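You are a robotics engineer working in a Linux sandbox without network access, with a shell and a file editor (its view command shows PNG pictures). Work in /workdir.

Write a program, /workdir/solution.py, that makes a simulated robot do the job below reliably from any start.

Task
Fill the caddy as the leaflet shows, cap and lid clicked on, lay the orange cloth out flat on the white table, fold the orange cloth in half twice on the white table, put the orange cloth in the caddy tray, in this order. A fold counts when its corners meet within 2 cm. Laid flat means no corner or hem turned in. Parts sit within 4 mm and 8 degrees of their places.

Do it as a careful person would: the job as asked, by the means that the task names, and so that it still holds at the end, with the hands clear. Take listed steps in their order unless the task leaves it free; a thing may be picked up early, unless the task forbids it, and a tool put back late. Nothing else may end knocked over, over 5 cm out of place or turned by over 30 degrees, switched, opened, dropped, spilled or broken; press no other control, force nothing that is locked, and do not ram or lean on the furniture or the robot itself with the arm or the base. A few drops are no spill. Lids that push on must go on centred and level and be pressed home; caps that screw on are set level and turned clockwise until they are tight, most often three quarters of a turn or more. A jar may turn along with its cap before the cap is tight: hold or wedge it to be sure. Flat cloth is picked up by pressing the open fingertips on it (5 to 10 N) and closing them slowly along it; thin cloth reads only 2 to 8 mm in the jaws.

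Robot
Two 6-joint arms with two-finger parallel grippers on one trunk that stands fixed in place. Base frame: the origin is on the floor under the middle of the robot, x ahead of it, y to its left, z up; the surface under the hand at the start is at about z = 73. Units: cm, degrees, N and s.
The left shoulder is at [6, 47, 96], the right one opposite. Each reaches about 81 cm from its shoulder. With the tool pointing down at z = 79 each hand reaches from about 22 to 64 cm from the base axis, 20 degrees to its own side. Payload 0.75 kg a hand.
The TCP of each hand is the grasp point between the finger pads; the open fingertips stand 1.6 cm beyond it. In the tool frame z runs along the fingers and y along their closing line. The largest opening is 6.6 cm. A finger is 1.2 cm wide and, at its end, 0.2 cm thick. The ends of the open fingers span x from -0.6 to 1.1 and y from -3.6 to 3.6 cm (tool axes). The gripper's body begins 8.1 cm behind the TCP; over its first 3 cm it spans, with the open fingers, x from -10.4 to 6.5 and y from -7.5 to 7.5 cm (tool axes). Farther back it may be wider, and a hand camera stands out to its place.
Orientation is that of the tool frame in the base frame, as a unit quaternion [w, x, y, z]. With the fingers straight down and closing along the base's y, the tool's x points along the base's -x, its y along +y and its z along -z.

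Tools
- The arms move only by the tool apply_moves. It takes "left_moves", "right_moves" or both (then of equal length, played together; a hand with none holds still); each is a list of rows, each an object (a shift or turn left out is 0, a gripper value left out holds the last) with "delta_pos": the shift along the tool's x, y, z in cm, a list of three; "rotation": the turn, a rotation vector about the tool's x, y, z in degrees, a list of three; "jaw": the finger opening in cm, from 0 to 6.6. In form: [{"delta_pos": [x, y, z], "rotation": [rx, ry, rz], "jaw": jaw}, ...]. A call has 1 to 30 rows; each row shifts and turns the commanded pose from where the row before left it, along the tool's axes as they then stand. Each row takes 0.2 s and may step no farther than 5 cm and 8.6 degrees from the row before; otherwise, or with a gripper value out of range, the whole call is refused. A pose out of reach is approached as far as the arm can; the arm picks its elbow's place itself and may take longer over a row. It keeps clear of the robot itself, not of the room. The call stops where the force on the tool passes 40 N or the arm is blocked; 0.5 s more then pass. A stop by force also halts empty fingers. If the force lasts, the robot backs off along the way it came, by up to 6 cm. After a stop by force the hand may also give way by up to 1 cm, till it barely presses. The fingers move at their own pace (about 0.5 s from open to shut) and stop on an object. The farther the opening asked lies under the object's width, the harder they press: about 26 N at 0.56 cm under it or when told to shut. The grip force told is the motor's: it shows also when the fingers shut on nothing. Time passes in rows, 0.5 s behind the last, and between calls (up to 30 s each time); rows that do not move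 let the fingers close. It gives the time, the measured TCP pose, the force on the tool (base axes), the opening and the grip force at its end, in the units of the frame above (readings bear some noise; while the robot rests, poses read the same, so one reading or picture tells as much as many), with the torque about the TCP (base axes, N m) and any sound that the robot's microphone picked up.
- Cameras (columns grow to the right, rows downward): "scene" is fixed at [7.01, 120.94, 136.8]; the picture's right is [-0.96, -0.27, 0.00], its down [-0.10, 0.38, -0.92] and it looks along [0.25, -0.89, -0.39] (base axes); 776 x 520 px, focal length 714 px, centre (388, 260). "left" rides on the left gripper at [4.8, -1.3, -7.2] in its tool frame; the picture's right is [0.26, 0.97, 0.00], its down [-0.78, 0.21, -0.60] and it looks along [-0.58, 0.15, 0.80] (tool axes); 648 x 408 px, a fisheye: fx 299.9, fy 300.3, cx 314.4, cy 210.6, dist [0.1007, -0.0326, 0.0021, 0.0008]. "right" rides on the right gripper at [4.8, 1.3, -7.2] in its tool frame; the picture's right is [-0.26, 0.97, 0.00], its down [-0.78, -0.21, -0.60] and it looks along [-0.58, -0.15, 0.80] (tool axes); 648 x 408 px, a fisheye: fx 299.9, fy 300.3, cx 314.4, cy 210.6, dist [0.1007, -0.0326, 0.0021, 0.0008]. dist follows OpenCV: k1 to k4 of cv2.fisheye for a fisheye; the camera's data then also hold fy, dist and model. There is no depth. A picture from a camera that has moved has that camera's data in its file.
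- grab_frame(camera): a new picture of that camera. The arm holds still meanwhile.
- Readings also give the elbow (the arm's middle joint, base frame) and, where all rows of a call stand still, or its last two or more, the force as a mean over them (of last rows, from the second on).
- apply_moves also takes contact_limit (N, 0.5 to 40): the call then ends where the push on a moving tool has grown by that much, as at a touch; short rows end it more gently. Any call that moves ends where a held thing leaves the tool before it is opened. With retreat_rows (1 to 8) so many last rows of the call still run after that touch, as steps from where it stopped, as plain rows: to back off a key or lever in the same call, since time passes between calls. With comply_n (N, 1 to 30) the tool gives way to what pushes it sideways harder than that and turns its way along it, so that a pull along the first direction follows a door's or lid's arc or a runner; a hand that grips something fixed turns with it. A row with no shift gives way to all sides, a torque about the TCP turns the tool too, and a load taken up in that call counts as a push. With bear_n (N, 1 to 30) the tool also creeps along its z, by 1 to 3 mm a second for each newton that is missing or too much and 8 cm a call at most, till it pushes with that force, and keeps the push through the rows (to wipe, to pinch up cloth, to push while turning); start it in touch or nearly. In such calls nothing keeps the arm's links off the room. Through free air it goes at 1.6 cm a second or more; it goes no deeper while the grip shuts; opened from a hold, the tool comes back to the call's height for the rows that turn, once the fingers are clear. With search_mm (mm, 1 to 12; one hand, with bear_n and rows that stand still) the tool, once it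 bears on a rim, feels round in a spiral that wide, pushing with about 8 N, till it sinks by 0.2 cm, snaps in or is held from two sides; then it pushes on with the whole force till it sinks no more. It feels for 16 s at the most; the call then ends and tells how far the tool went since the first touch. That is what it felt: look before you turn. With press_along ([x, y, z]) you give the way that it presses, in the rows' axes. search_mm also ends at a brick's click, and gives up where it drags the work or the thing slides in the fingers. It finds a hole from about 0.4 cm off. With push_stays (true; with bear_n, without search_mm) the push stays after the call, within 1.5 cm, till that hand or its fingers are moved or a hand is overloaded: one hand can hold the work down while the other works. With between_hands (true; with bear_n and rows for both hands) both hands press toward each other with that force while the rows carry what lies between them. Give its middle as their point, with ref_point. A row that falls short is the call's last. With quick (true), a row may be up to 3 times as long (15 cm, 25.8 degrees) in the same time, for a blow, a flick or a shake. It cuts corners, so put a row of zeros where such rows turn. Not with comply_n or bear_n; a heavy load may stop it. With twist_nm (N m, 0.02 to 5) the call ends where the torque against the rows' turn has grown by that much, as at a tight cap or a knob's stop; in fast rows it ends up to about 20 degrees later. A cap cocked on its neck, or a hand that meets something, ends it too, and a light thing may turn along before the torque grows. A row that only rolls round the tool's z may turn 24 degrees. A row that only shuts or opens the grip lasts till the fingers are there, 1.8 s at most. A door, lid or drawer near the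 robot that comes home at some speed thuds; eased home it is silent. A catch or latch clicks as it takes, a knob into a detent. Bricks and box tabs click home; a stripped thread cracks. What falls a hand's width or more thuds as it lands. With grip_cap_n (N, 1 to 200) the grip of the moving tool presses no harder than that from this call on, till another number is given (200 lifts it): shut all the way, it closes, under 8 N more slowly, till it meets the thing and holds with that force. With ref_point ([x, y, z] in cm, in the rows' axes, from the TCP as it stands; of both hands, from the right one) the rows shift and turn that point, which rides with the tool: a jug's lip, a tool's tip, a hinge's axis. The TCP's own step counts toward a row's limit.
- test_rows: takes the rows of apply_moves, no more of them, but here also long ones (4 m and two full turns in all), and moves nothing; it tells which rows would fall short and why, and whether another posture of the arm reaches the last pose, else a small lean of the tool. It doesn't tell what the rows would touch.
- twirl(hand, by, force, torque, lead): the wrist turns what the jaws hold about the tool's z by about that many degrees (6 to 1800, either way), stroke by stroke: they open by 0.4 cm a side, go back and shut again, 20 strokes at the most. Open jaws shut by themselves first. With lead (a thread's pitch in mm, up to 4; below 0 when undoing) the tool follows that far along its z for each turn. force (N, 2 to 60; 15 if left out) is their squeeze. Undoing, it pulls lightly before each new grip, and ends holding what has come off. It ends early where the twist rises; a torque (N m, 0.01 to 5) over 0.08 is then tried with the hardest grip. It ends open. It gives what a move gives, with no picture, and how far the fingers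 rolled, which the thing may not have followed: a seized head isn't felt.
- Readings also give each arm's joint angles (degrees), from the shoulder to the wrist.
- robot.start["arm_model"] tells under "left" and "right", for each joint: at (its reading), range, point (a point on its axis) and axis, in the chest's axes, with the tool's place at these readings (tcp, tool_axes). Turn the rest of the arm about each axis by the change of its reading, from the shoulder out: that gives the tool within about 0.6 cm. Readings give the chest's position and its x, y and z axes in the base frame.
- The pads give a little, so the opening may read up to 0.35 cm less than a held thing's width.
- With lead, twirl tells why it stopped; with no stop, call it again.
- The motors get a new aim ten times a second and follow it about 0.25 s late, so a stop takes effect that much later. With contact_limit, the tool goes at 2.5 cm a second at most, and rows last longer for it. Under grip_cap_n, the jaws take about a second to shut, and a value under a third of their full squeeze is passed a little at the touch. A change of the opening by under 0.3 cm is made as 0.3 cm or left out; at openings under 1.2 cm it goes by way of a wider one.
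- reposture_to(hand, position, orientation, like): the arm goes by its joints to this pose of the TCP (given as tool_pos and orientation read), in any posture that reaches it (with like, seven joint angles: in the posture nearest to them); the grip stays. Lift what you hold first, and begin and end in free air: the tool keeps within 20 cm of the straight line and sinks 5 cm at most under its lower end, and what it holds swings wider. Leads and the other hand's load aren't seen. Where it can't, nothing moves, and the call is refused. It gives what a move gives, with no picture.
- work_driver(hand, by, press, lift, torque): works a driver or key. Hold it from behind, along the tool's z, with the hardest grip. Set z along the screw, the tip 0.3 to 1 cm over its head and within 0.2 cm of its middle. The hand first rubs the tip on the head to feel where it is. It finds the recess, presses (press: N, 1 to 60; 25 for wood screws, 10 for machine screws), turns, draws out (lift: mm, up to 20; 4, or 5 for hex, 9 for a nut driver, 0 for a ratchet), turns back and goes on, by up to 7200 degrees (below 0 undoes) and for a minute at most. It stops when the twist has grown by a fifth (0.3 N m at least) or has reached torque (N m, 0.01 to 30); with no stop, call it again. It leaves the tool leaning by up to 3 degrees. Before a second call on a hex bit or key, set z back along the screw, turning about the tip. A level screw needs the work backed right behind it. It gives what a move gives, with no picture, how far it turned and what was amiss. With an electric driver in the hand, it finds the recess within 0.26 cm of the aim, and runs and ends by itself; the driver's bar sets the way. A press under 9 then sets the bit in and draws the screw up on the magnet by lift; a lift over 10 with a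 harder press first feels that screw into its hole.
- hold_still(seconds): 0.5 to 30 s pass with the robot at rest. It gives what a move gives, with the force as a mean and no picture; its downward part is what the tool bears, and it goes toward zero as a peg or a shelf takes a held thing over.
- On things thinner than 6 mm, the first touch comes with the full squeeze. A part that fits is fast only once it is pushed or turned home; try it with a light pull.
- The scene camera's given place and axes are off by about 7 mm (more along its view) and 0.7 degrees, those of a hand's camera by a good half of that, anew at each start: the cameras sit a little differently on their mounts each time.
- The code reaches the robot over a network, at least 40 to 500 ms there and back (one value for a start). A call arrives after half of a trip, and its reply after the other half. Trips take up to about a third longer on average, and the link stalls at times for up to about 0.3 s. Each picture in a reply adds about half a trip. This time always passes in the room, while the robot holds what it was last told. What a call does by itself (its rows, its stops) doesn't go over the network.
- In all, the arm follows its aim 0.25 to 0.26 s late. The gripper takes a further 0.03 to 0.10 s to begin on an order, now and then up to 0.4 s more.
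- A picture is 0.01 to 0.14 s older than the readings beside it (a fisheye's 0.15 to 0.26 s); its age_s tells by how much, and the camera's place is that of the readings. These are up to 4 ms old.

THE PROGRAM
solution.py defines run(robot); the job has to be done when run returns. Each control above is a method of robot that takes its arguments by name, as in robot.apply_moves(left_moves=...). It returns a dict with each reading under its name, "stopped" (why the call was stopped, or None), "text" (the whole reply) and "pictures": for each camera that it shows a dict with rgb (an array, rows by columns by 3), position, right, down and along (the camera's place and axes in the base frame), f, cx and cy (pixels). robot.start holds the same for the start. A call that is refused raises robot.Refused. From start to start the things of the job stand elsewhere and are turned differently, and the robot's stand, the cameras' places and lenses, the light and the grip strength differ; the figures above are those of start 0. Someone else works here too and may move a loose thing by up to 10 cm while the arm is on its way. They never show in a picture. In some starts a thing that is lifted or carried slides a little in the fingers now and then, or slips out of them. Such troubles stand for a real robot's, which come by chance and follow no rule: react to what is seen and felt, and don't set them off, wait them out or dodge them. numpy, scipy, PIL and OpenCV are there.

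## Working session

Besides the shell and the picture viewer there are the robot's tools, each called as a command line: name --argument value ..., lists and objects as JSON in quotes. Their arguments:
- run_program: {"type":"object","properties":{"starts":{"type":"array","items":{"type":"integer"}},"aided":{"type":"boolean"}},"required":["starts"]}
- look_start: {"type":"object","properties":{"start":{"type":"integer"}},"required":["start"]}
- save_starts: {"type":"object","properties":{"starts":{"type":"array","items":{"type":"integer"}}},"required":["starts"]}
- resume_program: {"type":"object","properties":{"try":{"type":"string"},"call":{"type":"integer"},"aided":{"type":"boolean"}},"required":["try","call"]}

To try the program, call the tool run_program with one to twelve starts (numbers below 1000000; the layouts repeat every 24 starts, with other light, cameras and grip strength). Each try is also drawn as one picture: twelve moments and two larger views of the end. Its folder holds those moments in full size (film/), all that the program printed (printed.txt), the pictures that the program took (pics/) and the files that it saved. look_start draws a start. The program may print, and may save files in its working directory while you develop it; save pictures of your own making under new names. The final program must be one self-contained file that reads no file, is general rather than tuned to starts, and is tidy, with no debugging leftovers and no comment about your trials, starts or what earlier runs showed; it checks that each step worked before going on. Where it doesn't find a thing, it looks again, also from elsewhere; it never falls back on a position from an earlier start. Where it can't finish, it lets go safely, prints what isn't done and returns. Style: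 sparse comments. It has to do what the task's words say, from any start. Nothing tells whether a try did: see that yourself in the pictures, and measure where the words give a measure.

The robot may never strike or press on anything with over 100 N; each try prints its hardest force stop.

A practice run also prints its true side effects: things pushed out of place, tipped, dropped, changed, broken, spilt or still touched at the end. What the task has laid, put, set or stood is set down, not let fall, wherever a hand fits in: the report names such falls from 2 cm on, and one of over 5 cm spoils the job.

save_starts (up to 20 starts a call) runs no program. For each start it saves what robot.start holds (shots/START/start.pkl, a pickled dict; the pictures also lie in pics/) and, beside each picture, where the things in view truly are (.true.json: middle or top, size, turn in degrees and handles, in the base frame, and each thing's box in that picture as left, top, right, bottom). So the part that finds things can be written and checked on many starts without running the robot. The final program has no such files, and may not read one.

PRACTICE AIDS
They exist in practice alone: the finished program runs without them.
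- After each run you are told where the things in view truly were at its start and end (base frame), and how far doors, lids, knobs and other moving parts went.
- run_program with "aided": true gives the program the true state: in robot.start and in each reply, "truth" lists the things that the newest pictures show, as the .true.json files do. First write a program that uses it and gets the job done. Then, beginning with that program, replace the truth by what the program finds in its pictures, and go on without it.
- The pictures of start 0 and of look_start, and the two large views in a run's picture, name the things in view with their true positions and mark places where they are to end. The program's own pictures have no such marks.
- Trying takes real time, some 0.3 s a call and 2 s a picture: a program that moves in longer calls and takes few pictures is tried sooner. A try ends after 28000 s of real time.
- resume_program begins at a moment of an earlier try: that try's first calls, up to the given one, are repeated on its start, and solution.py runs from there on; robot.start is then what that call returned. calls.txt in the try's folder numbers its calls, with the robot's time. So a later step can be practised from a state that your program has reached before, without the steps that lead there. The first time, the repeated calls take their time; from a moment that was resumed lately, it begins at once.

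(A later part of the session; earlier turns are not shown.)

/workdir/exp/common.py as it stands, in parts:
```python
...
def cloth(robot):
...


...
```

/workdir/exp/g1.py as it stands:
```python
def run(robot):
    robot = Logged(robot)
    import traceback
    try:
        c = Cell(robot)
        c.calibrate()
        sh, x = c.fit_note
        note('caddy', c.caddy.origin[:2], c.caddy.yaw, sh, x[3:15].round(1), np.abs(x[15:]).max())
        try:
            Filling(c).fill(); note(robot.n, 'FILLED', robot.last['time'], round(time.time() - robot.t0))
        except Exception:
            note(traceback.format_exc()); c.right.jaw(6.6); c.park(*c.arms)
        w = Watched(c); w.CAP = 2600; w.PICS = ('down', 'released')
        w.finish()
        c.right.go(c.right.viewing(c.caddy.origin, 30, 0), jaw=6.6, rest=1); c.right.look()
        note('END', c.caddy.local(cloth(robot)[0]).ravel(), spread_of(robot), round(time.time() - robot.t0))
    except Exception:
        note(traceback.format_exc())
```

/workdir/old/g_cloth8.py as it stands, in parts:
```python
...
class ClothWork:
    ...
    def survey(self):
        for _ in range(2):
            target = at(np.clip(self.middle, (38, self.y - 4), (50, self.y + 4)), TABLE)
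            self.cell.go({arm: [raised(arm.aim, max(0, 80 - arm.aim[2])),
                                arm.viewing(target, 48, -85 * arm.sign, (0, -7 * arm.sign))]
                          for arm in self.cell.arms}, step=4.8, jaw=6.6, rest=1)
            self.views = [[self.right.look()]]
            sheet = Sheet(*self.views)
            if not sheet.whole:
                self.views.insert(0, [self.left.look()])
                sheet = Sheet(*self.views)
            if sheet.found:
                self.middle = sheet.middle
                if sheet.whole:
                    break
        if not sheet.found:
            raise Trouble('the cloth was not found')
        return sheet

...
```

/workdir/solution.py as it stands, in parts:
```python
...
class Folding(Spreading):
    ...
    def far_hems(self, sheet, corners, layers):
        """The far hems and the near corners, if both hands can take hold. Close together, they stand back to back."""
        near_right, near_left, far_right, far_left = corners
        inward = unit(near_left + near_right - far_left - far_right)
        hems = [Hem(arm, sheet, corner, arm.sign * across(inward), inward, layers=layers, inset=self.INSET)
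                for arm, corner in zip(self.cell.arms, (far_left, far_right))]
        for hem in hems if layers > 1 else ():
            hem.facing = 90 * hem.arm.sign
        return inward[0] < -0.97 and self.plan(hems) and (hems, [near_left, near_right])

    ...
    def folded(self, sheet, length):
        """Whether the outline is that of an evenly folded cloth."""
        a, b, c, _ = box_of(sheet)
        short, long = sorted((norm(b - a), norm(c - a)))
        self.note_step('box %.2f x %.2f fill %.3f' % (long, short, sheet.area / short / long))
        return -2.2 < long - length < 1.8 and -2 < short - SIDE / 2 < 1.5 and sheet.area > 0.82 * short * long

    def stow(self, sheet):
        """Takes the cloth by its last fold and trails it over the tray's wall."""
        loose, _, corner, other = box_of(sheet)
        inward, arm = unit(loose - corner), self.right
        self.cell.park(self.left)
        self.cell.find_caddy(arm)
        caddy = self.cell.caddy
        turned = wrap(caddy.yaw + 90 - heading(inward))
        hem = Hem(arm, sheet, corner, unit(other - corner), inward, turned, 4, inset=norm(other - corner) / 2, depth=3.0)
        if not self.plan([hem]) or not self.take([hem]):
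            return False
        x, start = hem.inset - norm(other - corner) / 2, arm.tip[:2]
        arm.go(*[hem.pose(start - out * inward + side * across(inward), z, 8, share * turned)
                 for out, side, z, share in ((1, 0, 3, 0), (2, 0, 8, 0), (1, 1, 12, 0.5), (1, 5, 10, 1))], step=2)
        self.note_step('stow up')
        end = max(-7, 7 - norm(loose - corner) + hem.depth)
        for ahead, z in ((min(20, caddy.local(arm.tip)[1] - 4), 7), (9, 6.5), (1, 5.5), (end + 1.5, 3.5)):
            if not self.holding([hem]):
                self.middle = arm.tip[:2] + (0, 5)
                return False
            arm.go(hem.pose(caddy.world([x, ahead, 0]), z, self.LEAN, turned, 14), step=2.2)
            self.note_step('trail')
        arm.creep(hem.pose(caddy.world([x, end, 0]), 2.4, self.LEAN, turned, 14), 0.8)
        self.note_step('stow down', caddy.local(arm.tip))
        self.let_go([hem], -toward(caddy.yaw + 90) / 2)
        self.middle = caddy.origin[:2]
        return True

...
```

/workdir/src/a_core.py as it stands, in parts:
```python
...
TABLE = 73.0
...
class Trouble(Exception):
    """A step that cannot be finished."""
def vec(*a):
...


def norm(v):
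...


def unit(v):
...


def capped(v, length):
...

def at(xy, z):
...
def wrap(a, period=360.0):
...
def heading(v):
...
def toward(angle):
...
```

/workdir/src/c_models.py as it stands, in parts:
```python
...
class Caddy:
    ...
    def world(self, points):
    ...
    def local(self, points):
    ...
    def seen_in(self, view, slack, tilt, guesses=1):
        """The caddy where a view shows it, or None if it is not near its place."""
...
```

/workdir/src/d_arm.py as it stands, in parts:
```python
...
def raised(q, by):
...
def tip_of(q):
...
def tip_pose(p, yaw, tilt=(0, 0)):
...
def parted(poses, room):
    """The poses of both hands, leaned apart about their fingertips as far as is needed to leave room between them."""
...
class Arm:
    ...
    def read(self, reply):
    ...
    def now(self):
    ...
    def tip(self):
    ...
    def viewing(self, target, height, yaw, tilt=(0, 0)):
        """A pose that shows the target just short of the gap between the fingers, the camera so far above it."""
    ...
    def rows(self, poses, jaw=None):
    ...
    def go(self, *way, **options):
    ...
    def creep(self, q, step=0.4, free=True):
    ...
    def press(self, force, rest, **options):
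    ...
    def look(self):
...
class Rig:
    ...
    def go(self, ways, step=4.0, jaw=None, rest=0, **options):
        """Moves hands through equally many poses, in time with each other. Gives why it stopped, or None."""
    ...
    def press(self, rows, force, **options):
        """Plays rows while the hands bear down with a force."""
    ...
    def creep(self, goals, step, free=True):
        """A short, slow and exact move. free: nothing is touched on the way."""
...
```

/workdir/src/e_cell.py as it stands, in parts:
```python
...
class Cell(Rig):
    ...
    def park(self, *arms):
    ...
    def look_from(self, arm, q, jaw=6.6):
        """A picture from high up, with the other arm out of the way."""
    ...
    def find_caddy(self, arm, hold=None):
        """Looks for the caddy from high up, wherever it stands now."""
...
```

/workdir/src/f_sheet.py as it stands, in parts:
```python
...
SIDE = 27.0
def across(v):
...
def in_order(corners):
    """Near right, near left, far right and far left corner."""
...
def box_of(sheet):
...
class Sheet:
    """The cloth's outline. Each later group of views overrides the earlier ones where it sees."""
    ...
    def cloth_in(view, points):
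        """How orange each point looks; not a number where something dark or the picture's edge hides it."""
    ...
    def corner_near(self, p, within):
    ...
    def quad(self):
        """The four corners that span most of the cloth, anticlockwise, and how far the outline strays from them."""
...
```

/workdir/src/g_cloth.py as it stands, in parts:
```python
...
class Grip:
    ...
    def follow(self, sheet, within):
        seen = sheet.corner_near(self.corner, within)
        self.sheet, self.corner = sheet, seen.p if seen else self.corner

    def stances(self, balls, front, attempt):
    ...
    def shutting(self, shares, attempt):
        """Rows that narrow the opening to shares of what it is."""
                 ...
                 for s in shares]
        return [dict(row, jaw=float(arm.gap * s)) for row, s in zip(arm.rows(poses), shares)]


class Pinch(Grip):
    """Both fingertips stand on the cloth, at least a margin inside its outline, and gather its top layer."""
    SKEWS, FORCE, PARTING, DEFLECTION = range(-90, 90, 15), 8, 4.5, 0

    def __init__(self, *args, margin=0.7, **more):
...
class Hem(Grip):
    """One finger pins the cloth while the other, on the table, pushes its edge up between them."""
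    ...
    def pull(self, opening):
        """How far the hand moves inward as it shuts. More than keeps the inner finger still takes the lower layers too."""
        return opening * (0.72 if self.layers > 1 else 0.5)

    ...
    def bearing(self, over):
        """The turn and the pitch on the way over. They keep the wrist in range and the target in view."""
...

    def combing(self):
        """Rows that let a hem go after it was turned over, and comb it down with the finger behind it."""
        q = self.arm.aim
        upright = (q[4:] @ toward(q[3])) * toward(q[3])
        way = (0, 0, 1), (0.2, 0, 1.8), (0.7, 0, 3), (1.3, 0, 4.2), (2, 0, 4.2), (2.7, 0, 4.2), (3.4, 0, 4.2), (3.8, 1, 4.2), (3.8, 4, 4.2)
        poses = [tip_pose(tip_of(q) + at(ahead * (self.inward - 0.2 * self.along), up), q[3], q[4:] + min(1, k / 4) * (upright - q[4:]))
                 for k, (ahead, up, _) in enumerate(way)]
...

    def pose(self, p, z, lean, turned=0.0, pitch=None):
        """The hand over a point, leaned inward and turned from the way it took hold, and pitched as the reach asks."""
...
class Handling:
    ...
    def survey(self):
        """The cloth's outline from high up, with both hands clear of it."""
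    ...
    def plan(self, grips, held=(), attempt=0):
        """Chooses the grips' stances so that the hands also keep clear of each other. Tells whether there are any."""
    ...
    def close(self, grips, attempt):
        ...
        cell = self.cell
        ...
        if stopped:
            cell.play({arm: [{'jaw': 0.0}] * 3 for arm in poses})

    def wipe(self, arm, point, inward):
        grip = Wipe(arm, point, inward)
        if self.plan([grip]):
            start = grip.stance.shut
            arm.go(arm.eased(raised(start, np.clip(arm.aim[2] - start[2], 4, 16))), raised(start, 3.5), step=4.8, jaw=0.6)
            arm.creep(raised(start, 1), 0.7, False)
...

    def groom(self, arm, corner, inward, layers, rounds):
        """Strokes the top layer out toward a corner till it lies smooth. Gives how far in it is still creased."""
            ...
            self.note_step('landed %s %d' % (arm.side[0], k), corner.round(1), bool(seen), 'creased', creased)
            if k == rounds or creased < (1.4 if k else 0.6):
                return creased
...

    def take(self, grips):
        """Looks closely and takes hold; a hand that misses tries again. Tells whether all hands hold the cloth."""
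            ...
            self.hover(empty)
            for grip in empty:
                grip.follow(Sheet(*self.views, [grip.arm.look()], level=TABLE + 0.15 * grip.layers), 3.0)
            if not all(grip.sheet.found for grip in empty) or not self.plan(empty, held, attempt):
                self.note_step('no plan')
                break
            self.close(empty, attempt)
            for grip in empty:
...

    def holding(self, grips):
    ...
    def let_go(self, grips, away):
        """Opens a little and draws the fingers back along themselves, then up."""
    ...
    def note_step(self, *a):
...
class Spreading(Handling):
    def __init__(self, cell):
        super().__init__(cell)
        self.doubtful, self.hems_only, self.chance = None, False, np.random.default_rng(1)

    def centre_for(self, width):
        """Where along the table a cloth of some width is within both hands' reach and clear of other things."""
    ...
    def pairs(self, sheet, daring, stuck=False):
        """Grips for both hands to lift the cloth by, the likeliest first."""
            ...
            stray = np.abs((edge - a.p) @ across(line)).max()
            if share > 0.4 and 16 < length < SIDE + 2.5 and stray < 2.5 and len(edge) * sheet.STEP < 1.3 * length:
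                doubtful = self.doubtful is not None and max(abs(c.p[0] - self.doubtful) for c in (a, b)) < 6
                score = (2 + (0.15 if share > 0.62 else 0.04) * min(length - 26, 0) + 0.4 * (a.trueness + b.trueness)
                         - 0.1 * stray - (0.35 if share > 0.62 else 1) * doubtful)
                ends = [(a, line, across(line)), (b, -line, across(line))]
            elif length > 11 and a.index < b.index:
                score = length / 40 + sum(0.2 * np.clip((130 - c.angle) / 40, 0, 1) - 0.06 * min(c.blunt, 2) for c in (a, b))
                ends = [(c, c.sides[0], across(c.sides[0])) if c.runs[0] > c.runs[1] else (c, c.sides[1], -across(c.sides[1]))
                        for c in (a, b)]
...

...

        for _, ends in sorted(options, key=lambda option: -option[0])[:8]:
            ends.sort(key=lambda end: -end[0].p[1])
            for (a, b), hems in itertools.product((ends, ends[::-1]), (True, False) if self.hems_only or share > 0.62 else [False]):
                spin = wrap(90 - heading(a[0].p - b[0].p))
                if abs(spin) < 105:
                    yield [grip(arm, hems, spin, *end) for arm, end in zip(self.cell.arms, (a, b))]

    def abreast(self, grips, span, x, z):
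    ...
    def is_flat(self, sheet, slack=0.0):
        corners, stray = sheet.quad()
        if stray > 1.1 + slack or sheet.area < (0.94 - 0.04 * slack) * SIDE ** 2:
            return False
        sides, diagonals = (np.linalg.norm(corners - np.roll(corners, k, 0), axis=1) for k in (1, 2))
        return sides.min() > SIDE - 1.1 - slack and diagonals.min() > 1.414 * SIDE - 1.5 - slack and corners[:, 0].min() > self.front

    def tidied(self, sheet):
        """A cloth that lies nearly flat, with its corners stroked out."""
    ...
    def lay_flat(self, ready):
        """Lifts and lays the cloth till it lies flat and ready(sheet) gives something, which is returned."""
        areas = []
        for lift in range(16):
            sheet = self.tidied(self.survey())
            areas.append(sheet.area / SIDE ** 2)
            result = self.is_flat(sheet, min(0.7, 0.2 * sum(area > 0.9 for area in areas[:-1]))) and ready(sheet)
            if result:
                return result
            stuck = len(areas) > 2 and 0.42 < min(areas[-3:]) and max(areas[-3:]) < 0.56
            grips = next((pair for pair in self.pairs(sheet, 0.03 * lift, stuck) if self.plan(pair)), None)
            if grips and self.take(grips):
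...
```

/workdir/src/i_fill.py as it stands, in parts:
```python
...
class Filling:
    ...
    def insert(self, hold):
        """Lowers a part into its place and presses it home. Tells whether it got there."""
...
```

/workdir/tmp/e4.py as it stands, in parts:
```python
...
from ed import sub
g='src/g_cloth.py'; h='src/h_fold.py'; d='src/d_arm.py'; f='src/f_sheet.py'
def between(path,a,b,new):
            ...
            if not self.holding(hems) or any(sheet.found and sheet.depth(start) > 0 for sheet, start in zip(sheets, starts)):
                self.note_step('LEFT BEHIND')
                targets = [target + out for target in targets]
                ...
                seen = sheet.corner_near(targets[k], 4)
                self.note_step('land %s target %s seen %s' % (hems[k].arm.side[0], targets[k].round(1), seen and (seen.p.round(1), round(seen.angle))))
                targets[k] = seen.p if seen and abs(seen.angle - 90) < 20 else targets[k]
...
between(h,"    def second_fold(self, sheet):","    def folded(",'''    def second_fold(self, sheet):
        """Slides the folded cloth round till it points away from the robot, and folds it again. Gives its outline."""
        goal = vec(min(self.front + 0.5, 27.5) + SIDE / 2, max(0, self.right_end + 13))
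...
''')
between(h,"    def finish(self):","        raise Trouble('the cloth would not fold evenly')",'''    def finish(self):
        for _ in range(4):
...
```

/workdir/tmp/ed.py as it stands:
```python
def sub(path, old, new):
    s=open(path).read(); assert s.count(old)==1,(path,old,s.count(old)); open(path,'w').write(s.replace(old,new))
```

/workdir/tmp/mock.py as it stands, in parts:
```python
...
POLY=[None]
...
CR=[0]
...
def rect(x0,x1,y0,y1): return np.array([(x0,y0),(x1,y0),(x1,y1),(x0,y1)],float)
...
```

View /workdir/tmp/m.png

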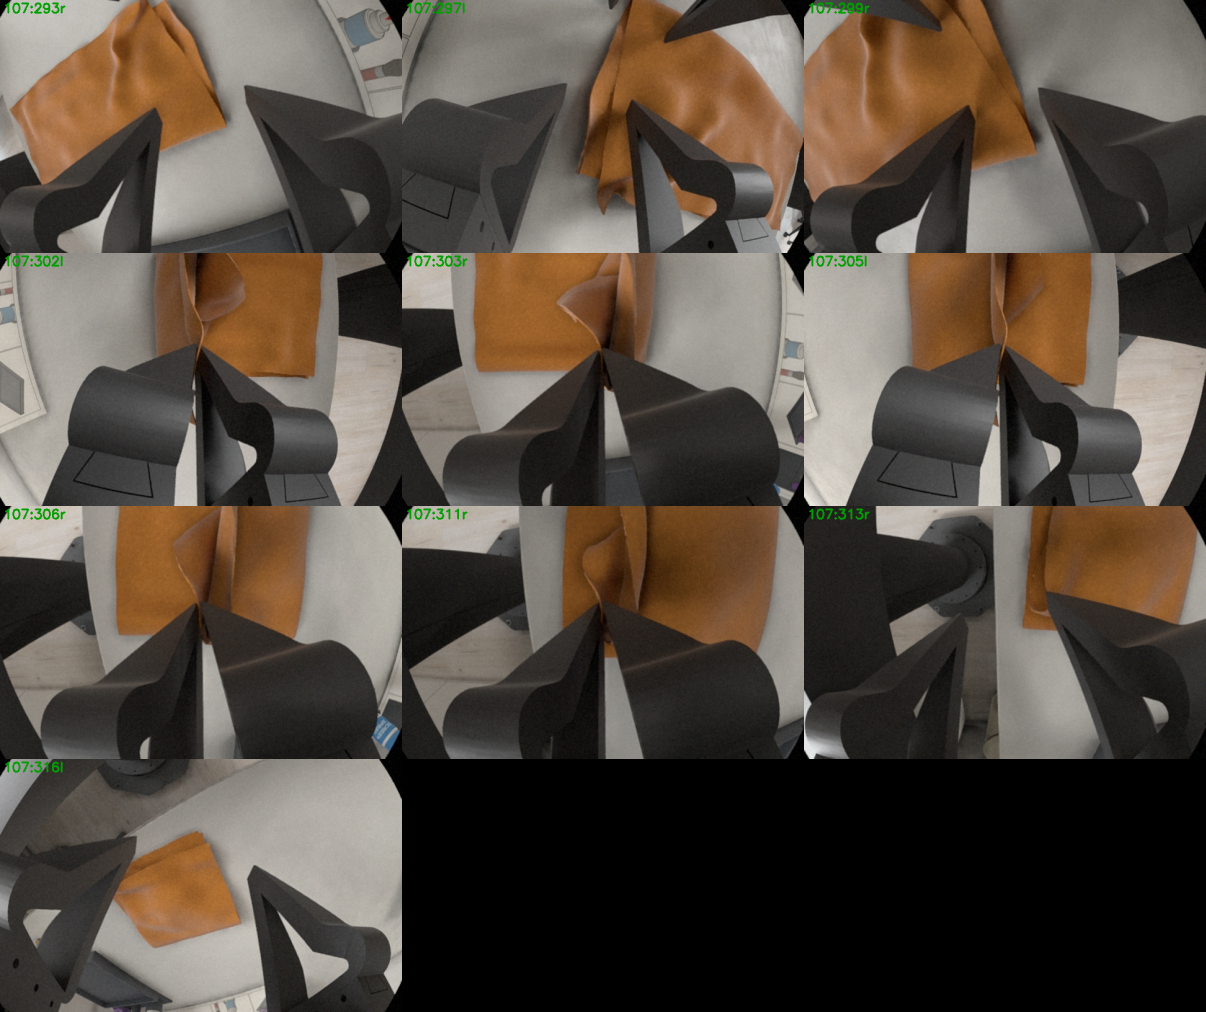

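```bash
cd /workdir && cp -r src src_bak15 && cat > tmp/e16.py <<'E'
import sys; sys.path.insert(0,'/workdir/tmp')
from ed import sub
g='src/g_cloth.py'
sub(g,"""        seen = sheet.corner_near(self.corner, within)
        self.sheet, self.corner = sheet, seen.p if seen else self.corner
""","""        if sheet.found:
            seen = sheet.corner_near(self.corner, within)
            self.sheet, self.corner = sheet, seen.p if seen else self.corner
""")
sub(g,"""        return [dict(row, jaw=float(arm.gap * s)) for row, s in zip(arm.rows(poses), shares)]
""","""        return [dict(row, jaw=float(arm.gap * s)) for row, s in zip(arm.rows(poses), shares)]

    def chewing(self):
        \"\"\"Rows that twist the shut fingers to and fro, which flattens a stiff roll of cloth between them.\"\"\"
        q = self.arm.aim
        return self.arm.rows([tip_pose(tip_of(q), q[3] + by, q[4:]) for by in (8, 16, 8, 0, -8, -16, -8, 0, 0)], 0)
""")
sub(g,"return opening * (0.72 if self.layers > 1 else 0.5)","return opening * {1: 0.5, 2: 0.6, 4: 0.72}[self.layers]")
sub(g,"""    def combing(self):
        \"\"\"Rows that let a hem go after it was turned over, and comb it down with the finger behind it.\"\"\"
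        q = self.arm.aim
""","""    def combing(self, sign):
        \"\"\"Rows that let a hem go and comb it down with one finger, inward or, with a negative sign, outward.\"\"\"
        q, stroke = self.arm.aim, (self.depth + 1.5) / 3.8 * (sign * self.inward - 0.2 * self.along)
""")
sub(g,"at(ahead * (self.inward - 0.2 * self.along), up)","at(ahead * stroke, up)")
sub(g,"""            cell.play({arm: [{'jaw': 0.0}] * 3 for arm in poses})
""","""            cell.play({arm: [{'jaw': 0.0}] * 3 for arm in poses})
        thick = [grip for grip in grips if grip.arm.gap > 0.42 and grip.layers < 4]
        if thick:
            self.note_step('chew')
        if thick and cell.press({grip.arm: grip.chewing() for grip in thick}, 6):
            cell.play({arm: [{'jaw': 0.0}] * 2 for arm in poses})
""")
sub(g,"def groom(self, arm, corner, inward, layers, rounds):","def groom(self, arm, corner, inward, layers, rounds, smooth=0.6):")
sub(g,"creased < (1.4 if k else 0.6)","creased < (1.4 if k else smooth)")
sub(g,"""            for grip in empty:
                grip.follow(Sheet(*self.views, [grip.arm.look()], level=TABLE + 0.15 * grip.layers), 3.0)
            if not all(grip.sheet.found for grip in empty) or not self.plan(empty, held, attempt):
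                self.note_step('no plan')
                break
""","""            expected = [grip.corner for grip in empty]
            for grip in empty:
                grip.follow(Sheet(*self.views, [grip.arm.look()], level=TABLE + 0.15 * grip.layers), 3.0)
            moved = max(norm(grip.corner - corner) for grip, corner in zip(empty, expected))
            if not self.plan(empty, held, attempt):
                self.note_step('no plan' if attempt or moved > 1.8 else 'old plan', moved)
                if attempt or moved > 1.8:
                    break
""")
sub(g,"""        self.doubtful, self.hems_only, self.chance = None, False, np.random.default_rng(1)
""","""        self.doubtful, self.hems_only, self.lifts, self.chance = None, False, 0, np.random.default_rng(1)
""")
sub(g,"""            if share > 0.4 and 16 < length < SIDE + 2.5 and stray < 2.5 and len(edge) * sheet.STEP < 1.3 * length:
                doubtful = self.doubtful is not None and max(abs(c.p[0] - self.doubtful) for c in (a, b)) < 6
""","""            doubtful = self.doubtful is not None and max(abs(c.p[0] - self.doubtful) for c in (a, b)) < 6
            if share > 0.4 and 16 < length < SIDE + 2.5 and stray < 2.5 and len(edge) * sheet.STEP < 1.3 * length:
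""")
sub(g,"""                score = length / 40 + sum(0.2 * np.clip((130 - c.angle) / 40, 0, 1) - 0.06 * min(c.blunt, 2) for c in (a, b))
""","""                score = (length / 40 - 0.35 * doubtful
                         + sum(0.2 * np.clip((130 - c.angle) / 40, 0, 1) - 0.06 * min(c.blunt, 2) for c in (a, b)))
""")
sub(g,"""        for _, ends in sorted(options, key=lambda option: -option[0])[:8]:
            ends.sort(key=lambda end: -end[0].p[1])
            for (a, b), hems in itertools.product((ends, ends[::-1]), (True, False) if self.hems_only or share > 0.62 else [False]):
                spin = wrap(90 - heading(a[0].p - b[0].p))
                if abs(spin) < 105:
                    yield [grip(arm, hems, spin, *end) for arm, end in zip(self.cell.arms, (a, b))]
""","""        choices = [(score + hems * (0.6 if share > 0.9 else 0.01), hems, sorted(ends, key=lambda end: -end[0].p[1]))
                   for score, ends in sorted(options, key=lambda option: -option[0])[:8]
                   for hems in {False, self.hems_only or share > 0.62}]
        for _, hems, ends in sorted(choices, key=lambda choice: -choice[0]):
            for a, b in (ends, ends[::-1]):
                spin = wrap(90 - heading(a[0].p - b[0].p))
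                if abs(spin) < 105:
                    yield [grip(arm, hems, spin, *end) for arm, end in zip(self.cell.arms, (a, b))]
""")
sub(g,"""        if stray > 1.1 + slack or sheet.area < (0.94 - 0.04 * slack) * SIDE ** 2:
""","""        if stray > 1.5 + slack or sheet.area < (0.96 - 0.05 * slack) * SIDE ** 2:
""")
sub(g,"""        return sides.min() > SIDE - 1.1 - slack and diagonals.min() > 1.414 * SIDE - 1.5 - slack and corners[:, 0].min() > self.front
""","""        return (sides.min() > SIDE - 1.9 - slack and diagonals.min() > 1.414 * SIDE - 2.4 - slack
                and corners[:, 0].min() > self.front - 1.2)
""")
sub(g,"""        for lift in range(16):
            sheet = self.tidied(self.survey())
""","""        for lift in range(30 - self.lifts):
            sheet = self.tidied(self.survey())
""")
sub(g,"min(0.7, 0.2 * sum(area > 0.9 for area in areas[:-1]))","min(0.4, 0.2 * sum(area > 0.9 for area in areas[:-1]))")
sub(g,"""                return result
            stuck""","""                return result
            self.lifts += 1
            stuck""")
sub(g,"self.pairs(sheet, 0.03 * lift, stuck)","self.pairs(sheet, min(0.03 * lift, 0.3), stuck)")
E
python3 tmp/e16.py && cat > src/h_fold.py <<'E'


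# ---------------------------------------------------------------- folding it and putting it away

class Folding(Spreading):
    INSET = 2.8
    # the way of a hem that is turned over: how far across, and how high as a share of the half that is folded
    ARC = (0, 0.16), (0.1, 0.42), (0.16, 0.54), (0.27, 0.75), (0.5, 1.1), (0.68, 0.98), (0.85, 0.64)

    def far_hems(self, sheet, corners, layers):
        """The far hems and the near corners, if both hands can take hold. Close together, they stand back to back."""
        near_right, near_left, far_right, far_left = corners
        inward = unit(near_left + near_right - far_left - far_right)
        hems = [Hem(arm, sheet, corner, arm.sign * across(inward), inward, layers=layers, inset=self.INSET)
                for arm, corner in zip(self.cell.arms, (far_left, far_right))]
        if layers > 1:
            hems[0].wanted, hems[1].wanted = (self.INSET, 3.5), (2.2, 2.5)
            hems[0].facing, hems[1].facing = 90, -90
        return inward[0] < -0.95 and self.plan(hems) and (hems, [near_left, near_right])

    def left_behind(self, hem):
        """Whether a layer still lies on the table beyond a hem that was just lifted."""
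        out, aside = np.mgrid[3.8:7.5:0.2, -2.4:2.2:0.2]
        points = hem.arm.tip[:2] - out[..., None] * hem.inward + aside[..., None] * hem.along
        shown = Sheet.cloth_in(hem.arm.look(), np.dstack([points, np.full(out.shape, TABLE + hem.level + 0.2)]))
        self.note_step('land low', (shown > 0.42).sum() * 0.04, np.isnan(shown).sum() * 0.04)
        return (shown > 0.42).sum() * 0.2 ** 2 > 1.5

    def turn_over(self, hems, targets):
        """Carries hems over till their corners lie on the targets. Gives whether they lie smooth; None if it gave up."""
        if not self.take(hems):
            return None
        out = -hems[0].inward * max(0.5, max(self.front + 1.5, 28) - min(target[0] for target in targets))
        starts, targets = [hem.pin + out for hem in hems], [target + out for target in targets]

        def poses(over, height, droop=0.0):
            goals = {}
            for hem, start, target in zip(hems, starts, targets):
                p = start + over * (target + hem.inset * hem.along + (0.2 - hem.depth) * hem.inward - start)
                z = max(height * (SIDE / 2 - hem.depth), 1.0 + 0.2 * hem.layers) + droop
                goals[hem.arm] = hem.pose(p, z, -min(8 + 7 * over, 5 * (p[0] - 27)), *hem.bearing(over))
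            return parted(goals, 0.7)

        def through(*way):
            way = [poses(*point, 0.8) for point in way]
            self.cell.go({hem.arm: [goals[hem.arm] for goals in way] for hem in hems}, step=2.2, rest=1)

        layers = hems[0].layers
        for begin, end in ((0, 3), (3, 6), (6, 7)):
            through(*self.ARC[begin:end])
            if not self.holding(hems) or layers > 1 and not begin and self.left_behind(hems[0]):
                self.note_step('LEFT BEHIND')
                through(*self.ARC[end - 1::-1], (-0.03, 0))
                self.cell.play({hem.arm: hem.combing(-1) for hem in hems})
                return None
            for k, hem in enumerate(hems) if begin else ():
                seen = Sheet([hem.arm.look()], level=TABLE + hem.level + 0.15 * layers).corner_near(targets[k], 4)
                self.note_step('land %s target %s seen %s' % (hems[k].arm.side[0], targets[k].round(1), seen and (seen.p.round(1), round(seen.angle))))
                targets[k] = seen.p if seen and abs(seen.angle - 90) < 20 else targets[k]
        self.cell.creep(poses(0.98, 0.36), 1.2)
        self.cell.creep(poses(1, 0.27), 0.6)
        self.note_step('over', [tip_of(q).round(1) for q in poses(1, 0.27).values()])
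        for share in (0.8, 1):
            self.cell.go({arm: [raised(arm.aim, share * min(0, tip_of(q)[2] - arm.tip[2]))] for arm, q in poses(1, 0).items()}, step=0.6)
        self.note_step('down', [tip_of(q).round(1) for q in poses(1, 0).values()])
        self.cell.play({hem.arm: hem.combing(1) for hem in hems})
        self.note_step('released')
        self.middle = np.mean(targets, 0) - SIDE / 4 * hems[0].inward
        return all(self.groom(hem.arm, target, unit(hem.along - hem.inward), 2 * layers, 3, smooth) < 2.6
                   for hem, target, smooth in zip(hems, targets, (0.6, 0.6) if layers == 1 else (1.0, 1.7)))

    def slide(self, arm, start, goal, yaw, by=0.0, opening=6.6):
        """Stands the open fingertips on the folded cloth, slides them to a point and turns them by an angle."""
        def on_way(share, z):
            return tip_pose(at(start + min(1, 1.6 * share) * (goal - start), z), yaw + share * by, 12 * toward(yaw + share * by))

        self.cell.park(*[other for other in self.cell.arms if other is not arm])
        arm.go(on_way(0, 90), on_way(0, TABLE + 4.5), step=4.8, jaw=opening)
        arm.creep(on_way(0, TABLE + 1.5), 0.9)
        arm.press(12, rest=4)
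        self.note_step('slide0', arm.tip.round(1), arm.now[3:].round(1))
        z, steps = tip_of(arm.aim)[2], int(max(norm(goal - start) / 0.7, abs(by) / 6.5)) + 2
        self.cell.press({arm: arm.rows([on_way(min(1, k / steps), z) for k in range(1, steps + 2)])}, 12)
        self.cell.press({arm: arm.rows([arm.aim + np.r_[s * (goal - arm.tip[:2]), 0, 0, 0, 0] for s in (0.4, 0.8, 1.1, 1.1)])}, 12)
        self.note_step('slide1', arm.tip.round(1), arm.now[3:].round(1))
        arm.go(raised(arm.aim, 2), raised(arm.aim, 7), step=1.5)
        self.middle = goal

    def folded(self, sheet, length, slack=0.0):
        """Whether the outline is that of an evenly folded cloth."""
        a, b, c, _ = box_of(sheet)
        short, long = sorted((norm(b - a), norm(c - a)))
        self.note_step('box %.2f x %.2f fill %.3f' % (long, short, sheet.area / short / long))
        return (-2.2 - slack < long - length < 1.8 + slack and -2 - slack < short - SIDE / 2 < 1.5 + slack
                and sheet.area > 0.82 * short * long)

    def first_hems(self, sheet):
        placed = abs(sheet.middle[1] - self.centre_for(SIDE)) < 5 and sheet.middle[0] < self.front + 20
        return placed and self.far_hems(sheet, in_order(sheet.quad()[0]), 1)

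    def first_fold(self):
        smooth = self.turn_over(*self.lay_flat(self.first_hems))
        self.doubtful = self.middle[0] - SIDE / 4 if smooth is not None else None
        self.note_step('FOLD1', smooth)
        return smooth

    def second_fold(self):
        """Slides the folded cloth round till it points away from the robot, and folds it again."""
        x = max(37.5, self.front + 9.5)
        goal = vec(x, max(2.5 + 0.5 * (x - 37.5), self.right_end + 13))
        depths, wanted, play = [3.5, 4.2, 3.2, 3.8], [], 10.0
        while depths and len(wanted) < 8:
            sheet = self.survey()
            if not self.folded(sheet, SIDE, 0.6 * bool(wanted)):
                return False
            near_right, near_left, far_right, far_left = corners = box_of(sheet)
            by = -((heading(max(near_left - near_right, far_right - near_right, key=norm)) + 45) % 180 - 45)
            fold = abs(by) < 8 + 3 * len(wanted) and norm(sheet.middle - goal) < 3.5 and self.far_hems(sheet, corners, 2)
            if fold and fold[0][0].stance.pitch >= -4 - 4 * len(wanted):
                loose = fold[0][0]
                short = self.groom(self.left, far_left, unit(loose.inward + loose.along), 2, 1, 1.0)
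                loose.wanted = self.INSET + 0.4 * min(short, 1.5), depths.pop(0) + 0.4 * min(short, 1.5)
                smooth = self.turn_over(*fold)
                self.note_step('FOLD2', smooth)
                if smooth is not None:
                    return smooth
            else:
                if wanted and 4 < abs(wanted[-1]) < 45:  # the cloth gives before it turns; by how much is learnt
                    play = np.clip(play + 0.8 * by * np.sign(wanted[-1]), 0, 35)
                twist = by / 0.8 + play * np.clip(by / 6, -1, 1)
                self.slide(self.left, sheet.middle, goal + capped(goal - sheet.middle, 1.0) * bool(wanted), -80 - by, twist)
                wanted.append(by)
                self.doubtful = None
        return False

    def stow(self, sheet):
        """Takes the cloth by its last fold and trails it over the tray's wall."""
        loose, _, corner, other = box_of(sheet)
        inward, arm = unit(loose - corner), self.right
        self.cell.park(self.left)
        self.cell.find_caddy(arm)
        caddy = self.cell.caddy
        turned = wrap(caddy.yaw + 90 - heading(inward))
        hem = Hem(arm, sheet, corner, unit(other - corner), inward, turned, 4, inset=norm(other - corner) / 2, depth=3.0)
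        if not self.plan([hem]) or not self.take([hem]):
            return
        x, start = hem.inset - norm(other - corner) / 2, arm.tip[:2]
        arm.go(*[hem.pose(start - out * inward + side * across(inward), z, 8, share * turned)
                 for out, side, z, share in ((1, 0, 3, 0), (2, 0, 8, 0), (1, 1, 12, 0.5), (1, 5, 10, 1))], step=2)
        self.note_step('stow up')
        end = max(-6.5, 6.5 - norm(loose - corner) + hem.depth)
        for ahead, z in ((min(20, caddy.local(arm.tip)[1] - 4), 7), (9, 6.5), (1, 5.5), (max(end - 1.5, -7), 4)):
            self.middle = arm.tip[:2] + (0, 5)
            if not self.holding([hem]):
                return
            arm.go(hem.pose(caddy.world([x, ahead, 0]), z, 25, turned, 14), step=2.2)
            self.note_step('trail')
        arm.creep(hem.pose(caddy.world([x, end, 0]), 2.4, 25, turned, 14), 0.8)
        self.note_step('stow down', caddy.local(arm.tip))
        self.let_go([hem], -toward(caddy.yaw + 90) / 2)

    def in_tray(self):
        """The cloth's outline if it lies in the tray. Where it rests on the wall, it is slid off it."""
        arm = self.right
        for tries_left in (2, 1, 0):
            view = self.cell.look_from(arm, arm.viewing(self.cell.caddy.origin, 32, 0))
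            sheet, caddy = Sheet([view], level=TABLE + 1.2), self.cell.caddy.seen_in(view, 1.5, 0.7)
            caddy = caddy if caddy and caddy.share > 0.5 else self.cell.caddy
            if not sheet.found or np.abs(caddy.local(at(sheet.middle, TABLE))).max() > 7:
                return None
            outline = (sheet.outline - caddy.origin[:2]) @ caddy.R[:2, :2]
            self.note_step('landed in tray', outline.min(0), outline.max(0), caddy.share if caddy is not self.cell.caddy else 0)
            self.middle = sheet.middle
            if np.abs(outline).max() < Caddy.HALF - (0.3 if tries_left else -0.5):
                return sheet
            if tries_left:
                shift = -0.6 * caddy.R[:2, :2] @ (outline.min(0) + outline.max(0))
                start = caddy.origin[:2] + capped(sheet.middle - caddy.origin[:2], 3)
                self.slide(arm, start, start + capped(shift, 5), caddy.yaw + 90, opening=4.5)
        return None

    def put_away(self):
        for _ in range(4):
            sheet = self.survey()
            if not self.folded(sheet, SIDE / 2, 0.4):
                return False
            self.stow(sheet)
            sheet = self.in_tray()
            if sheet:
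                return self.folded(sheet, SIDE / 2, 1.5)
        return False

    def finish(self):
        for _ in range(10):
            if self.first_fold() and self.second_fold() and self.put_away():
                return
        raise Trouble('the cloth would not fold evenly')
E
grep -n "def seen_in" -A16 src/c_models.py; cat tmp/mock.py | head -70
```

```text
181:    def seen_in(self, view, slack, tilt, guesses=1):
182-        """The caddy where a view shows it, or None if it is not near its place."""
183-        R, p, seen = view.R, view.p, Caddy(self.origin, self.yaw)
184-        share, count = seen.locate(view, slack, tilt, guesses)
185-        E = R @ view.R.T
186-        seen.origin, seen.R, seen.share, seen.count = p + E @ (seen.origin - view.p), E @ seen.R, share, count
187-        view.R, view.p = R, p
188-        return seen if share > 0.45 and count > 50 else None
189-
190-    @classmethod
191-    def guess(cls, view):
192-        """The dark oblong on the light table that looks most like the caddy."""
193-        cell = 0.5
194-        grid = np.stack(np.meshgrid(np.arange(15, 85, cell), np.arange(-75, 60, cell), indexing='ij'), -1)
195-        px = view.pixels(np.dstack([grid, np.full(grid.shape[:2], TABLE + 1.5)]))
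196-        dark = np.where(sample(view.hsv[..., 2], px) < 0.52, 1.0, -1.0) * view.sees(px)
197-        offsets = np.stack(np.meshgrid(*[np.arange(-22, 22.1, cell)] * 2, indexing='ij'), -1)
from dev import *
import time
class Mock:
    class Refused(Exception): pass
    def __init__(s):
        s.start=pickle.load(open('shots/3/start.pkl','rb')); s.r={k:v for k,v in s.start.items() if k.startswith(('left_','right_'))}; s.n=0; s.worst={}; s.label=''; s.rows=0
    def apply_moves(s,**kw):
        tr={}
        for side in ('left','right'):
            p=vec(*s.r[side+'_tool_pos']); w,x,y,z=s.r[side+'_orientation']; R=Rotation.from_quat([x,y,z,w]).as_matrix(); arm=getattr(s.cell,side)
            for row in kw.get(side+'_moves',[]):
                assert norm(row.get('delta_pos',[0]))<=5 and norm(row.get('rotation',[0]))<=8.6
                p=p+R@np.array(row.get('delta_pos',[0,0,0.])); R=R@turn(row.get('rotation',[0,0,0.]))
                tr.setdefault(side,[]).append(arm.as_pose(p,R))
                if 'jaw' in row: assert 0<=row['jaw']<=6.6; s.r[side+'_finger_gap']=max(0.18,row['jaw'])
                if 'bear_n' not in kw:
                    q=arm.as_pose(p,R); o=s.worst.setdefault(s.label,[9,9,0,9]); o[0]=min(o[0],arm.spare(q)); o[1]=min(o[1],clearance(q,s.r[side+'_finger_gap'],s.balls)); o[2]=max(o[2],norm(q[4:]))
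                    if arm.spare(q)<-0.3: print('      REACH',s.label,s.n,side,q.round(),round(arm.spare(q),1))
            if 'bear_n' in kw and side+'_moves' in kw: p[2]+=73-tip_of(arm.as_pose(p,R))[2]; arm.command=(p,R)
            s.r[side+'_tool_pos']=p.tolist(); s.r[side+'_orientation']=np.roll(Rotation.from_matrix(R).as_quat(),1).tolist()
        o=s.worst.setdefault(s.label,[9,9,0,9]); k=max(map(len,tr.values()))
        for a,b in zip(*[tr.get(a.side,[a.now]*k) for a in s.cell.arms]): 
            m=clearance(a,1,hand_balls(b)); o[3]=min(o[3],m)
            if m<0 and len(sys.argv)>2: print('      HIT',s.label,s.n,a.round(),b.round(),round(m,1))
        s.n+=1; s.rows+=max(len(kw.get(k,[])) for k in ('left_moves','right_moves')); return dict(s.r,text='',stopped=None)
POLY=[None]
def fake(view,points):
    m=np.zeros(points.shape[:2],np.uint8); cv2.fillPoly(m,[np.int32((POLY[0]-Sheet.LOW)[:,::-1]/Sheet.CELL*16)],1,8,4); return np.float32(m)
Sheet.cloth_in=staticmethod(fake); Arm.look=lambda s:None; Arm.SAG=np.zeros(6); Arm.PLAY=np.zeros(6); Cell.find_caddy=lambda *a:None; _d=Sheet.depth; Sheet.depth=lambda s,p:-5 if sys._getframe(2).f_code.co_name=='turn_over' and np.ndim(p)==1 else _d(s,p)
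CR=[0]
def creased(s,c,i): CR[0]+=1; return 2.5*(CR[0]%2)
Sheet.creased=creased
def rect(x0,x1,y0,y1): return np.array([(x0,y0),(x1,y0),(x1,y1),(x0,y1)],float)
def setup(tx,ty):
    rb=Mock(); c=Cell(rb); rb.cell=c; c.caddy=Caddy((tx,ty),0)
    for p in c.parts: p.placed=True
    c.set_caddy(c.caddy); front=tx-20.5; back=front+37; left=ty+66
    c.fixtures += [(back + 1 + z / 2, y, TABLE + z, 1) for y in np.arange(ty-10, 40, 2) for z in range(0, 27, 2)]
    c.fixtures += [(x, left + 2 + z / 2, TABLE + z, 2) for x in np.arange(front + 12, back, 2) for z in range(0, 8, 2)]+[(tx-15,ty+4,74,2.2)]
    rb.balls=c.obstacles(); w=Folding(c); w.front,w.right_end,w.left_end=front,ty+9.5,left; c.park(*c.arms)
    return rb,c,w
def d(g): return '%s%s y%d s%d p%d'%(type(g).__name__[0],g.arm.side[0],g.stance.q[3],g.stance.skew,g.stance.pitch)
if __name__=='__main__':
  for tx,ty in ((45.3,-20),(45.3,-25),(45.3,-40),(50.3,-25),(50.3,-30)):
    rb,c,w=setup(tx,ty); f=w.front; y=w.centre_for(27); t0=time.time(); print('tray',tx,ty,'y',y)
    G=[]; Handling.note_grasp=lambda s,g,a:G.append(d(g))
    yy=w.centre_for(38)
    for name,poly in (('tri',np.array([(f+24,yy+18.5),(f+24,yy-18.5),(f+5,yy)])),('square',rect(f+2.5,f+29.5,y-13.5,y+13.5)),('side tuck',rect(f+2.5,f+29.5,y-9,y+13.5)),('side tuck r',rect(f+2.5,f+29.5,y-13.5,y+9)))[:int(sys.argv[1])]:
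        POLY[0]=poly; rb.label='survey'; S=w.survey(); w.doubtful=f+27; rb.label=name
        g=next((p for p in w.pairs(S,0) if w.plan(p)),None)
        if g is None: print('  ',name,'NO PLAN'); continue
        w.take(g); real=w.holding
        span=norm(g[0].corner-g[1].corner)-3.4; w.holding=lambda gs:norm(c.left.tip-c.right.tip)<span+0.3 or sys._getframe(1).f_code.co_name!='spread' or sys._getframe(1).f_lineno>L0
        import inspect; src,l0=inspect.getsourcelines(Spreading.spread); L0=l0+5
        w.spread(g); w.holding=real; print('  ',name,G,[x.corner.round() for x in g],round(g[0].spin)); G.clear()
    n=f+1.6; Folding.note_step=lambda s,l,*a: print("      ",l,*a) if l=="no wipe" else None; POLY[0]=rect(n,n+27,y-13.5,y+13.5); rb.label="tidy"; w.doubtful=1; w.tidied(w.survey())
    POLY[0]=rect(n,n+27,y-13.5,y+13.5); rb.label='survey'; S=w.survey(); rb.label='fold1'; r=w.first_fold(S); print('   flat',w.is_flat(S),bool(r))
    if r: w.turn_over(*r)
    POLY[0]=rect(n,n+13.2,y-13.5,y+13.5); rb.label='survey'; S=w.survey(); rb.label='slide'
    sl=w.slide
    def slide(start,yaw,goal,by):
        sl(start,yaw,goal,by); POLY[0]=rect(goal[0]-13.5,goal[0]+13.5,goal[1]-6.6,goal[1]+6.6); rb.label='fold2'; print('    slide',goal,round(yaw),round(by))
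    w.slide=slide
    to=w.turn_over
    def turn_over(*a):
        to(*a); m=POLY[0].mean(0); POLY[0]=rect(m[0]-12.5,m[0]+0.5,m[1]-6.6,m[1]+6.6)
    w.turn_over=turn_over
    print('   ',w.folded(S,27),w.second_fold(S).area)
    rb.label='survey'; S=w.survey(); rb.label='stow'; print('   ',w.folded(S,13.5),w.stow(S),G)
    print('   ',{k:np.round(v,1).tolist() for k,v in rb.worst.items()},rb.rows,round(time.time()-t0))
```

```bash
cd /workdir && python3 - <<'E'
s=open('tmp/mock.py').read()
i=s.index("    POLY[0]=rect(n,n+27,y-13.5,y+13.5); rb.label='survey'; S=w.survey(); rb.label='fold1'")
s=s[:i]+'''    POLY[0]=rect(n,n+27,y-13.5,y+13.5); rb.label='survey'; S=w.survey(); rb.label='fold1'; r=w.first_hems(S); print('   flat',w.is_flat(S),bool(r))
    if r: w.turn_over(*r)
    POLY[0]=rect(n,n+13.2,y-13.5,y+13.5); rb.label='slide'
    sl=w.slide; LB=[0]
    def slide(arm,start,goal,yaw,by=0,**k):
        sl(arm,start,goal,yaw,by,**k); POLY[0]=rect(goal[0]-13.5,goal[0]+13.5,goal[1]-6.6+0.5,goal[1]+6.6+0.5); rb.label='fold2'; print('    slide',goal,round(yaw),round(by))
    w.slide=slide
    def lb(h): LB[0]+=1; return LB[0]<2
    w.left_behind=lb
    print('   ',w.second_fold()); m=POLY[0].mean(0); POLY[0]=rect(max(28,f+1.5),max(28,f+1.5)+13.5,m[1]-6.6,m[1]+6.6)
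    rb.label='survey'; S=w.survey(); rb.label='stow'; print('   ',w.folded(S,13.5),w.stow(S),G)
    rb.label='tray'; sl(c.right,c.caddy.origin[:2]+(2,2),c.caddy.origin[:2]-(1,2),90,opening=4.5)
    print('   ',{k:np.round(v,1).tolist() for k,v in rb.worst.items()},rb.rows,round(time.time()-t0))
'''
s=s.replace("return 2.5*(CR[0]%2)","return 2.5*(CR[0]%2)")
open('tmp/mock.py','w').write(s)
E
python3 tmp/mock.py 2 2>&1 | cut -c1-420 | awk '/REACH/{n++; if(n>12) next} {print}'
```

```text
tray 45.3 -20 y 9.5
   tri ['Pl y-46 s0 p0', 'Pr y58 s-75 p36'] [array([49., 36.]), array([30., 18.])] 46
   square ['Hl y-89 s0 p0', 'Hr y90 s0 p12'] [array([27., 23.]), array([27., -4.])] 0
   flat True True
    slide [37.5  2.5] 10 -122
    slide [37.5  2. ] -80 0
    slide [37.5  2.5] -80 0
      REACH fold2 167 left [ 56.   8.  78.  91.   0. -12.] -0.7
      REACH fold2 167 left [ 57.   8.  78.  91.   0. -12.] -1.3
      REACH fold2 167 left [ 57.   8.  79.  91.   0. -12.] -1.6
      REACH fold2 167 left [ 57.   8.  82.  91.   0. -12.] -1.5
      REACH fold2 167 right [ 55.  -2.  78. -91.   2.  24.] -0.4
      REACH fold2 167 right [ 56.  -3.  78. -91.   0.  24.] -1.4
      REACH fold2 167 right [ 56.  -3.  78. -91.   0.  24.] -1.9
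      REACH fold2 167 right [ 57.  -3.  78. -91.   0.  24.] -2.4
      REACH fold2 167 right [ 57.  -3.  79. -91.   0.  24.] -2.5
      REACH fold2 167 right [ 57.  -3.  82. -91.   0.  24.] -2.3
      REACH fold2 168 left [ 57.   8.  82.  91.   3. -14.] -0.4
      REACH fold2 168 right [ 57.  -3.  82. -91.   4.  27.] -0.7
    True
    True None ['Hl y-89 s0 p0', 'Hr y80 s-10 p28', 'Hl y90 s0 p-12', 'Hr y-89 s0 p-24', 'Hl y90 s0 p-12', 'Hr y-89 s0 p-24', 'Hr y90 s0 p16']
    {'': [6.1, 9.0, 1.2, 9.0], 'survey': [1.1, 2.6, 15.0, 7.8], 'tri': [1.2, 2.4, 36.0, 2.3], 'square': [1.5, 1.3, 15.0, 1.9], 'tidy': [1.0, 2.4, 20.4, 3.6], 'fold1': [0.4, -0.9, 29.1, 1.5], 'slide': [3.9, 4.5, 12.0, 9.0], 'fold2': [-2.5, -1.6, 30.8, 1.1], 'stow': [1.1, 2.8, 28.7, 9.0], 'tray': [3.2, 1.9, 26.8, 9.0]} 1845 8
tray 45.3 -25 y 4.5
   tri ['Pl y-46 s0 p0', 'Pr y-76 s-30 p-32'] [array([49., 31.]), array([30., 13.])] 46
   square ['Hl y-89 s0 p0', 'Hr y90 s0 p12'] [array([27., 18.]), array([27., -9.])] 0
   flat True True
    slide [37.5  2.5] 10 -122
    True
    True None ['Hl y-89 s0 p4', 'Hr y90 s0 p20', 'Hl y90 s0 p-12', 'Hr y-89 s0 p-24', 'Hl y90 s0 p-12', 'Hr y-89 s0 p-24', 'Hr y90 s0 p16']
    {'': [6.1, 9.0, 1.2, 9.0], 'survey': [0.7, 2.6, 7.0, 9.0], 'tri': [0.7, 1.8, 36.0, 4.1], 'square': [1.2, 1.5, 13.4, 2.2], 'tidy': [1.2, 2.4, 8.9, 2.9], 'fold1': [1.2, -0.8, 21.5, 1.4], 'slide': [6.6, 4.5, 12.0, 9.0], 'fold2': [-2.4, -1.4, 30.8, 1.3], 'stow': [1.1, 2.8, 28.7, 9.0], 'tray': [3.6, 1.8, 26.8, 9.0]} 1733 7
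tray 45.3 -40 y 1.0
   tri ['Pl y46 s0 p0', 'Pr y46 s0 p0'] [array([30.,  1.]), array([ 49., -17.])] -46
   square ['Hl y-89 s0 p0', 'Hr y90 s0 p12'] [array([27., 15.]), array([ 27., -12.])] 0
   flat True True
    slide [37.5  2.5] 10 -122
    True
    True None ['Hl y-89 s0 p12', 'Hr y90 s0 p12', 'Hl y90 s0 p-12', 'Hr y-89 s0 p-24', 'Hl y90 s0 p-12', 'Hr y-89 s0 p-24', 'Hr y90 s0 p16']
    {'': [6.1, 9.0, 1.2, 9.0], 'survey': [0.8, 2.6, 17.9, 9.0], 'tri': [1.2, 3.5, 17.0, 3.1], 'square': [2.5, 1.4, 13.4, 1.8], 'tidy': [2.5, 2.4, 7.0, 2.8], 'fold1': [1.3, -0.7, 15.2, 1.4], 'slide': [6.3, 4.6, 12.0, 9.0], 'fold2': [-2.3, -1.4, 32.2, 1.5], 'stow': [1.1, 2.9, 28.7, 9.0], 'tray': [4.8, 1.8, 26.9, 9.0]} 1726 7
tray 50.3 -25 y 4.5
   tri ['Pl y-46 s0 p0', 'Pr y-91 s-45 p-32'] [array([54., 31.]), array([35., 13.])] 46
   square ['Hl y-89 s0 p0', 'Hr y90 s0 p12'] [array([32., 18.]), array([32., -9.])] 0
   flat True True
    slide [39.3  3.4] 10 -122
    slide [39.3  2.9] -80 0
    slide [39.3  3.4] -80 0
    True
    True None ['Hl y-89 s0 p16', 'Hr y60 s-30 p24', 'Hl y90 s0 p-8', 'Hr y-99 s-10 p-28', 'Hl y90 s0 p-8', 'Hr y-99 s-10 p-28', 'Hr y90 s0 p24']
    {'': [6.1, 9.0, 1.2, 9.0], 'survey': [0.9, 6.2, 15.0, 9.0], 'tri': [0.9, 0.6, 36.0, 5.3], 'square': [0.9, 4.3, 15.0, 2.2], 'tidy': [0.8, 3.1, 20.4, 3.6], 'fold1': [0.6, 0.8, 25.3, 1.5], 'slide': [5.6, 9.0, 12.6, 9.0], 'fold2': [-4.7, 0.6, 38.1, 2.3], 'stow': [0.9, 2.7, 28.7, 9.0], 'tray': [4.5, 1.8, 26.9, 9.0]} 1866 8
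tray 50.3 -30 y 1.0
   tri ['Pl y-46 s0 p0', 'Pr y-76 s-30 p-24'] [array([54., 26.]), array([35.,  8.])] 46
   square ['Hl y-89 s0 p0', 'Hr y90 s0 p12'] [array([32., 15.]), array([ 32., -12.])] 0
   flat True True
    slide [39.3  3.4] 10 -122
    slide [39.3  2.9] -80 0
    slide [39.3  3.4] -80 0
    True
    True None ['Hl y-89 s0 p28', 'Hr y80 s-10 p24', 'Hl y90 s0 p-8', 'Hr y-99 s-10 p-28', 'Hl y90 s0 p-8', 'Hr y-99 s-10 p-28', 'Hr y90 s0 p24']
    {'': [6.1, 9.0, 1.2, 9.0], 'survey': [0.9, 7.1, 9.0, 9.0], 'tri': [0.9, 2.2, 28.0, 4.0], 'square': [0.5, 4.8, 13.4, 2.1], 'tidy': [0.7, 4.2, 12.6, 2.9], 'fold1': [1.1, 2.8, 29.1, 1.4], 'slide': [4.0, 9.0, 12.8, 9.0], 'fold2': [-4.7, 3.3, 38.1, 2.5], 'stow': [0.9, 2.7, 28.7, 9.0], 'tray': [5.0, 1.8, 26.9, 9.0]} 1862 8
```

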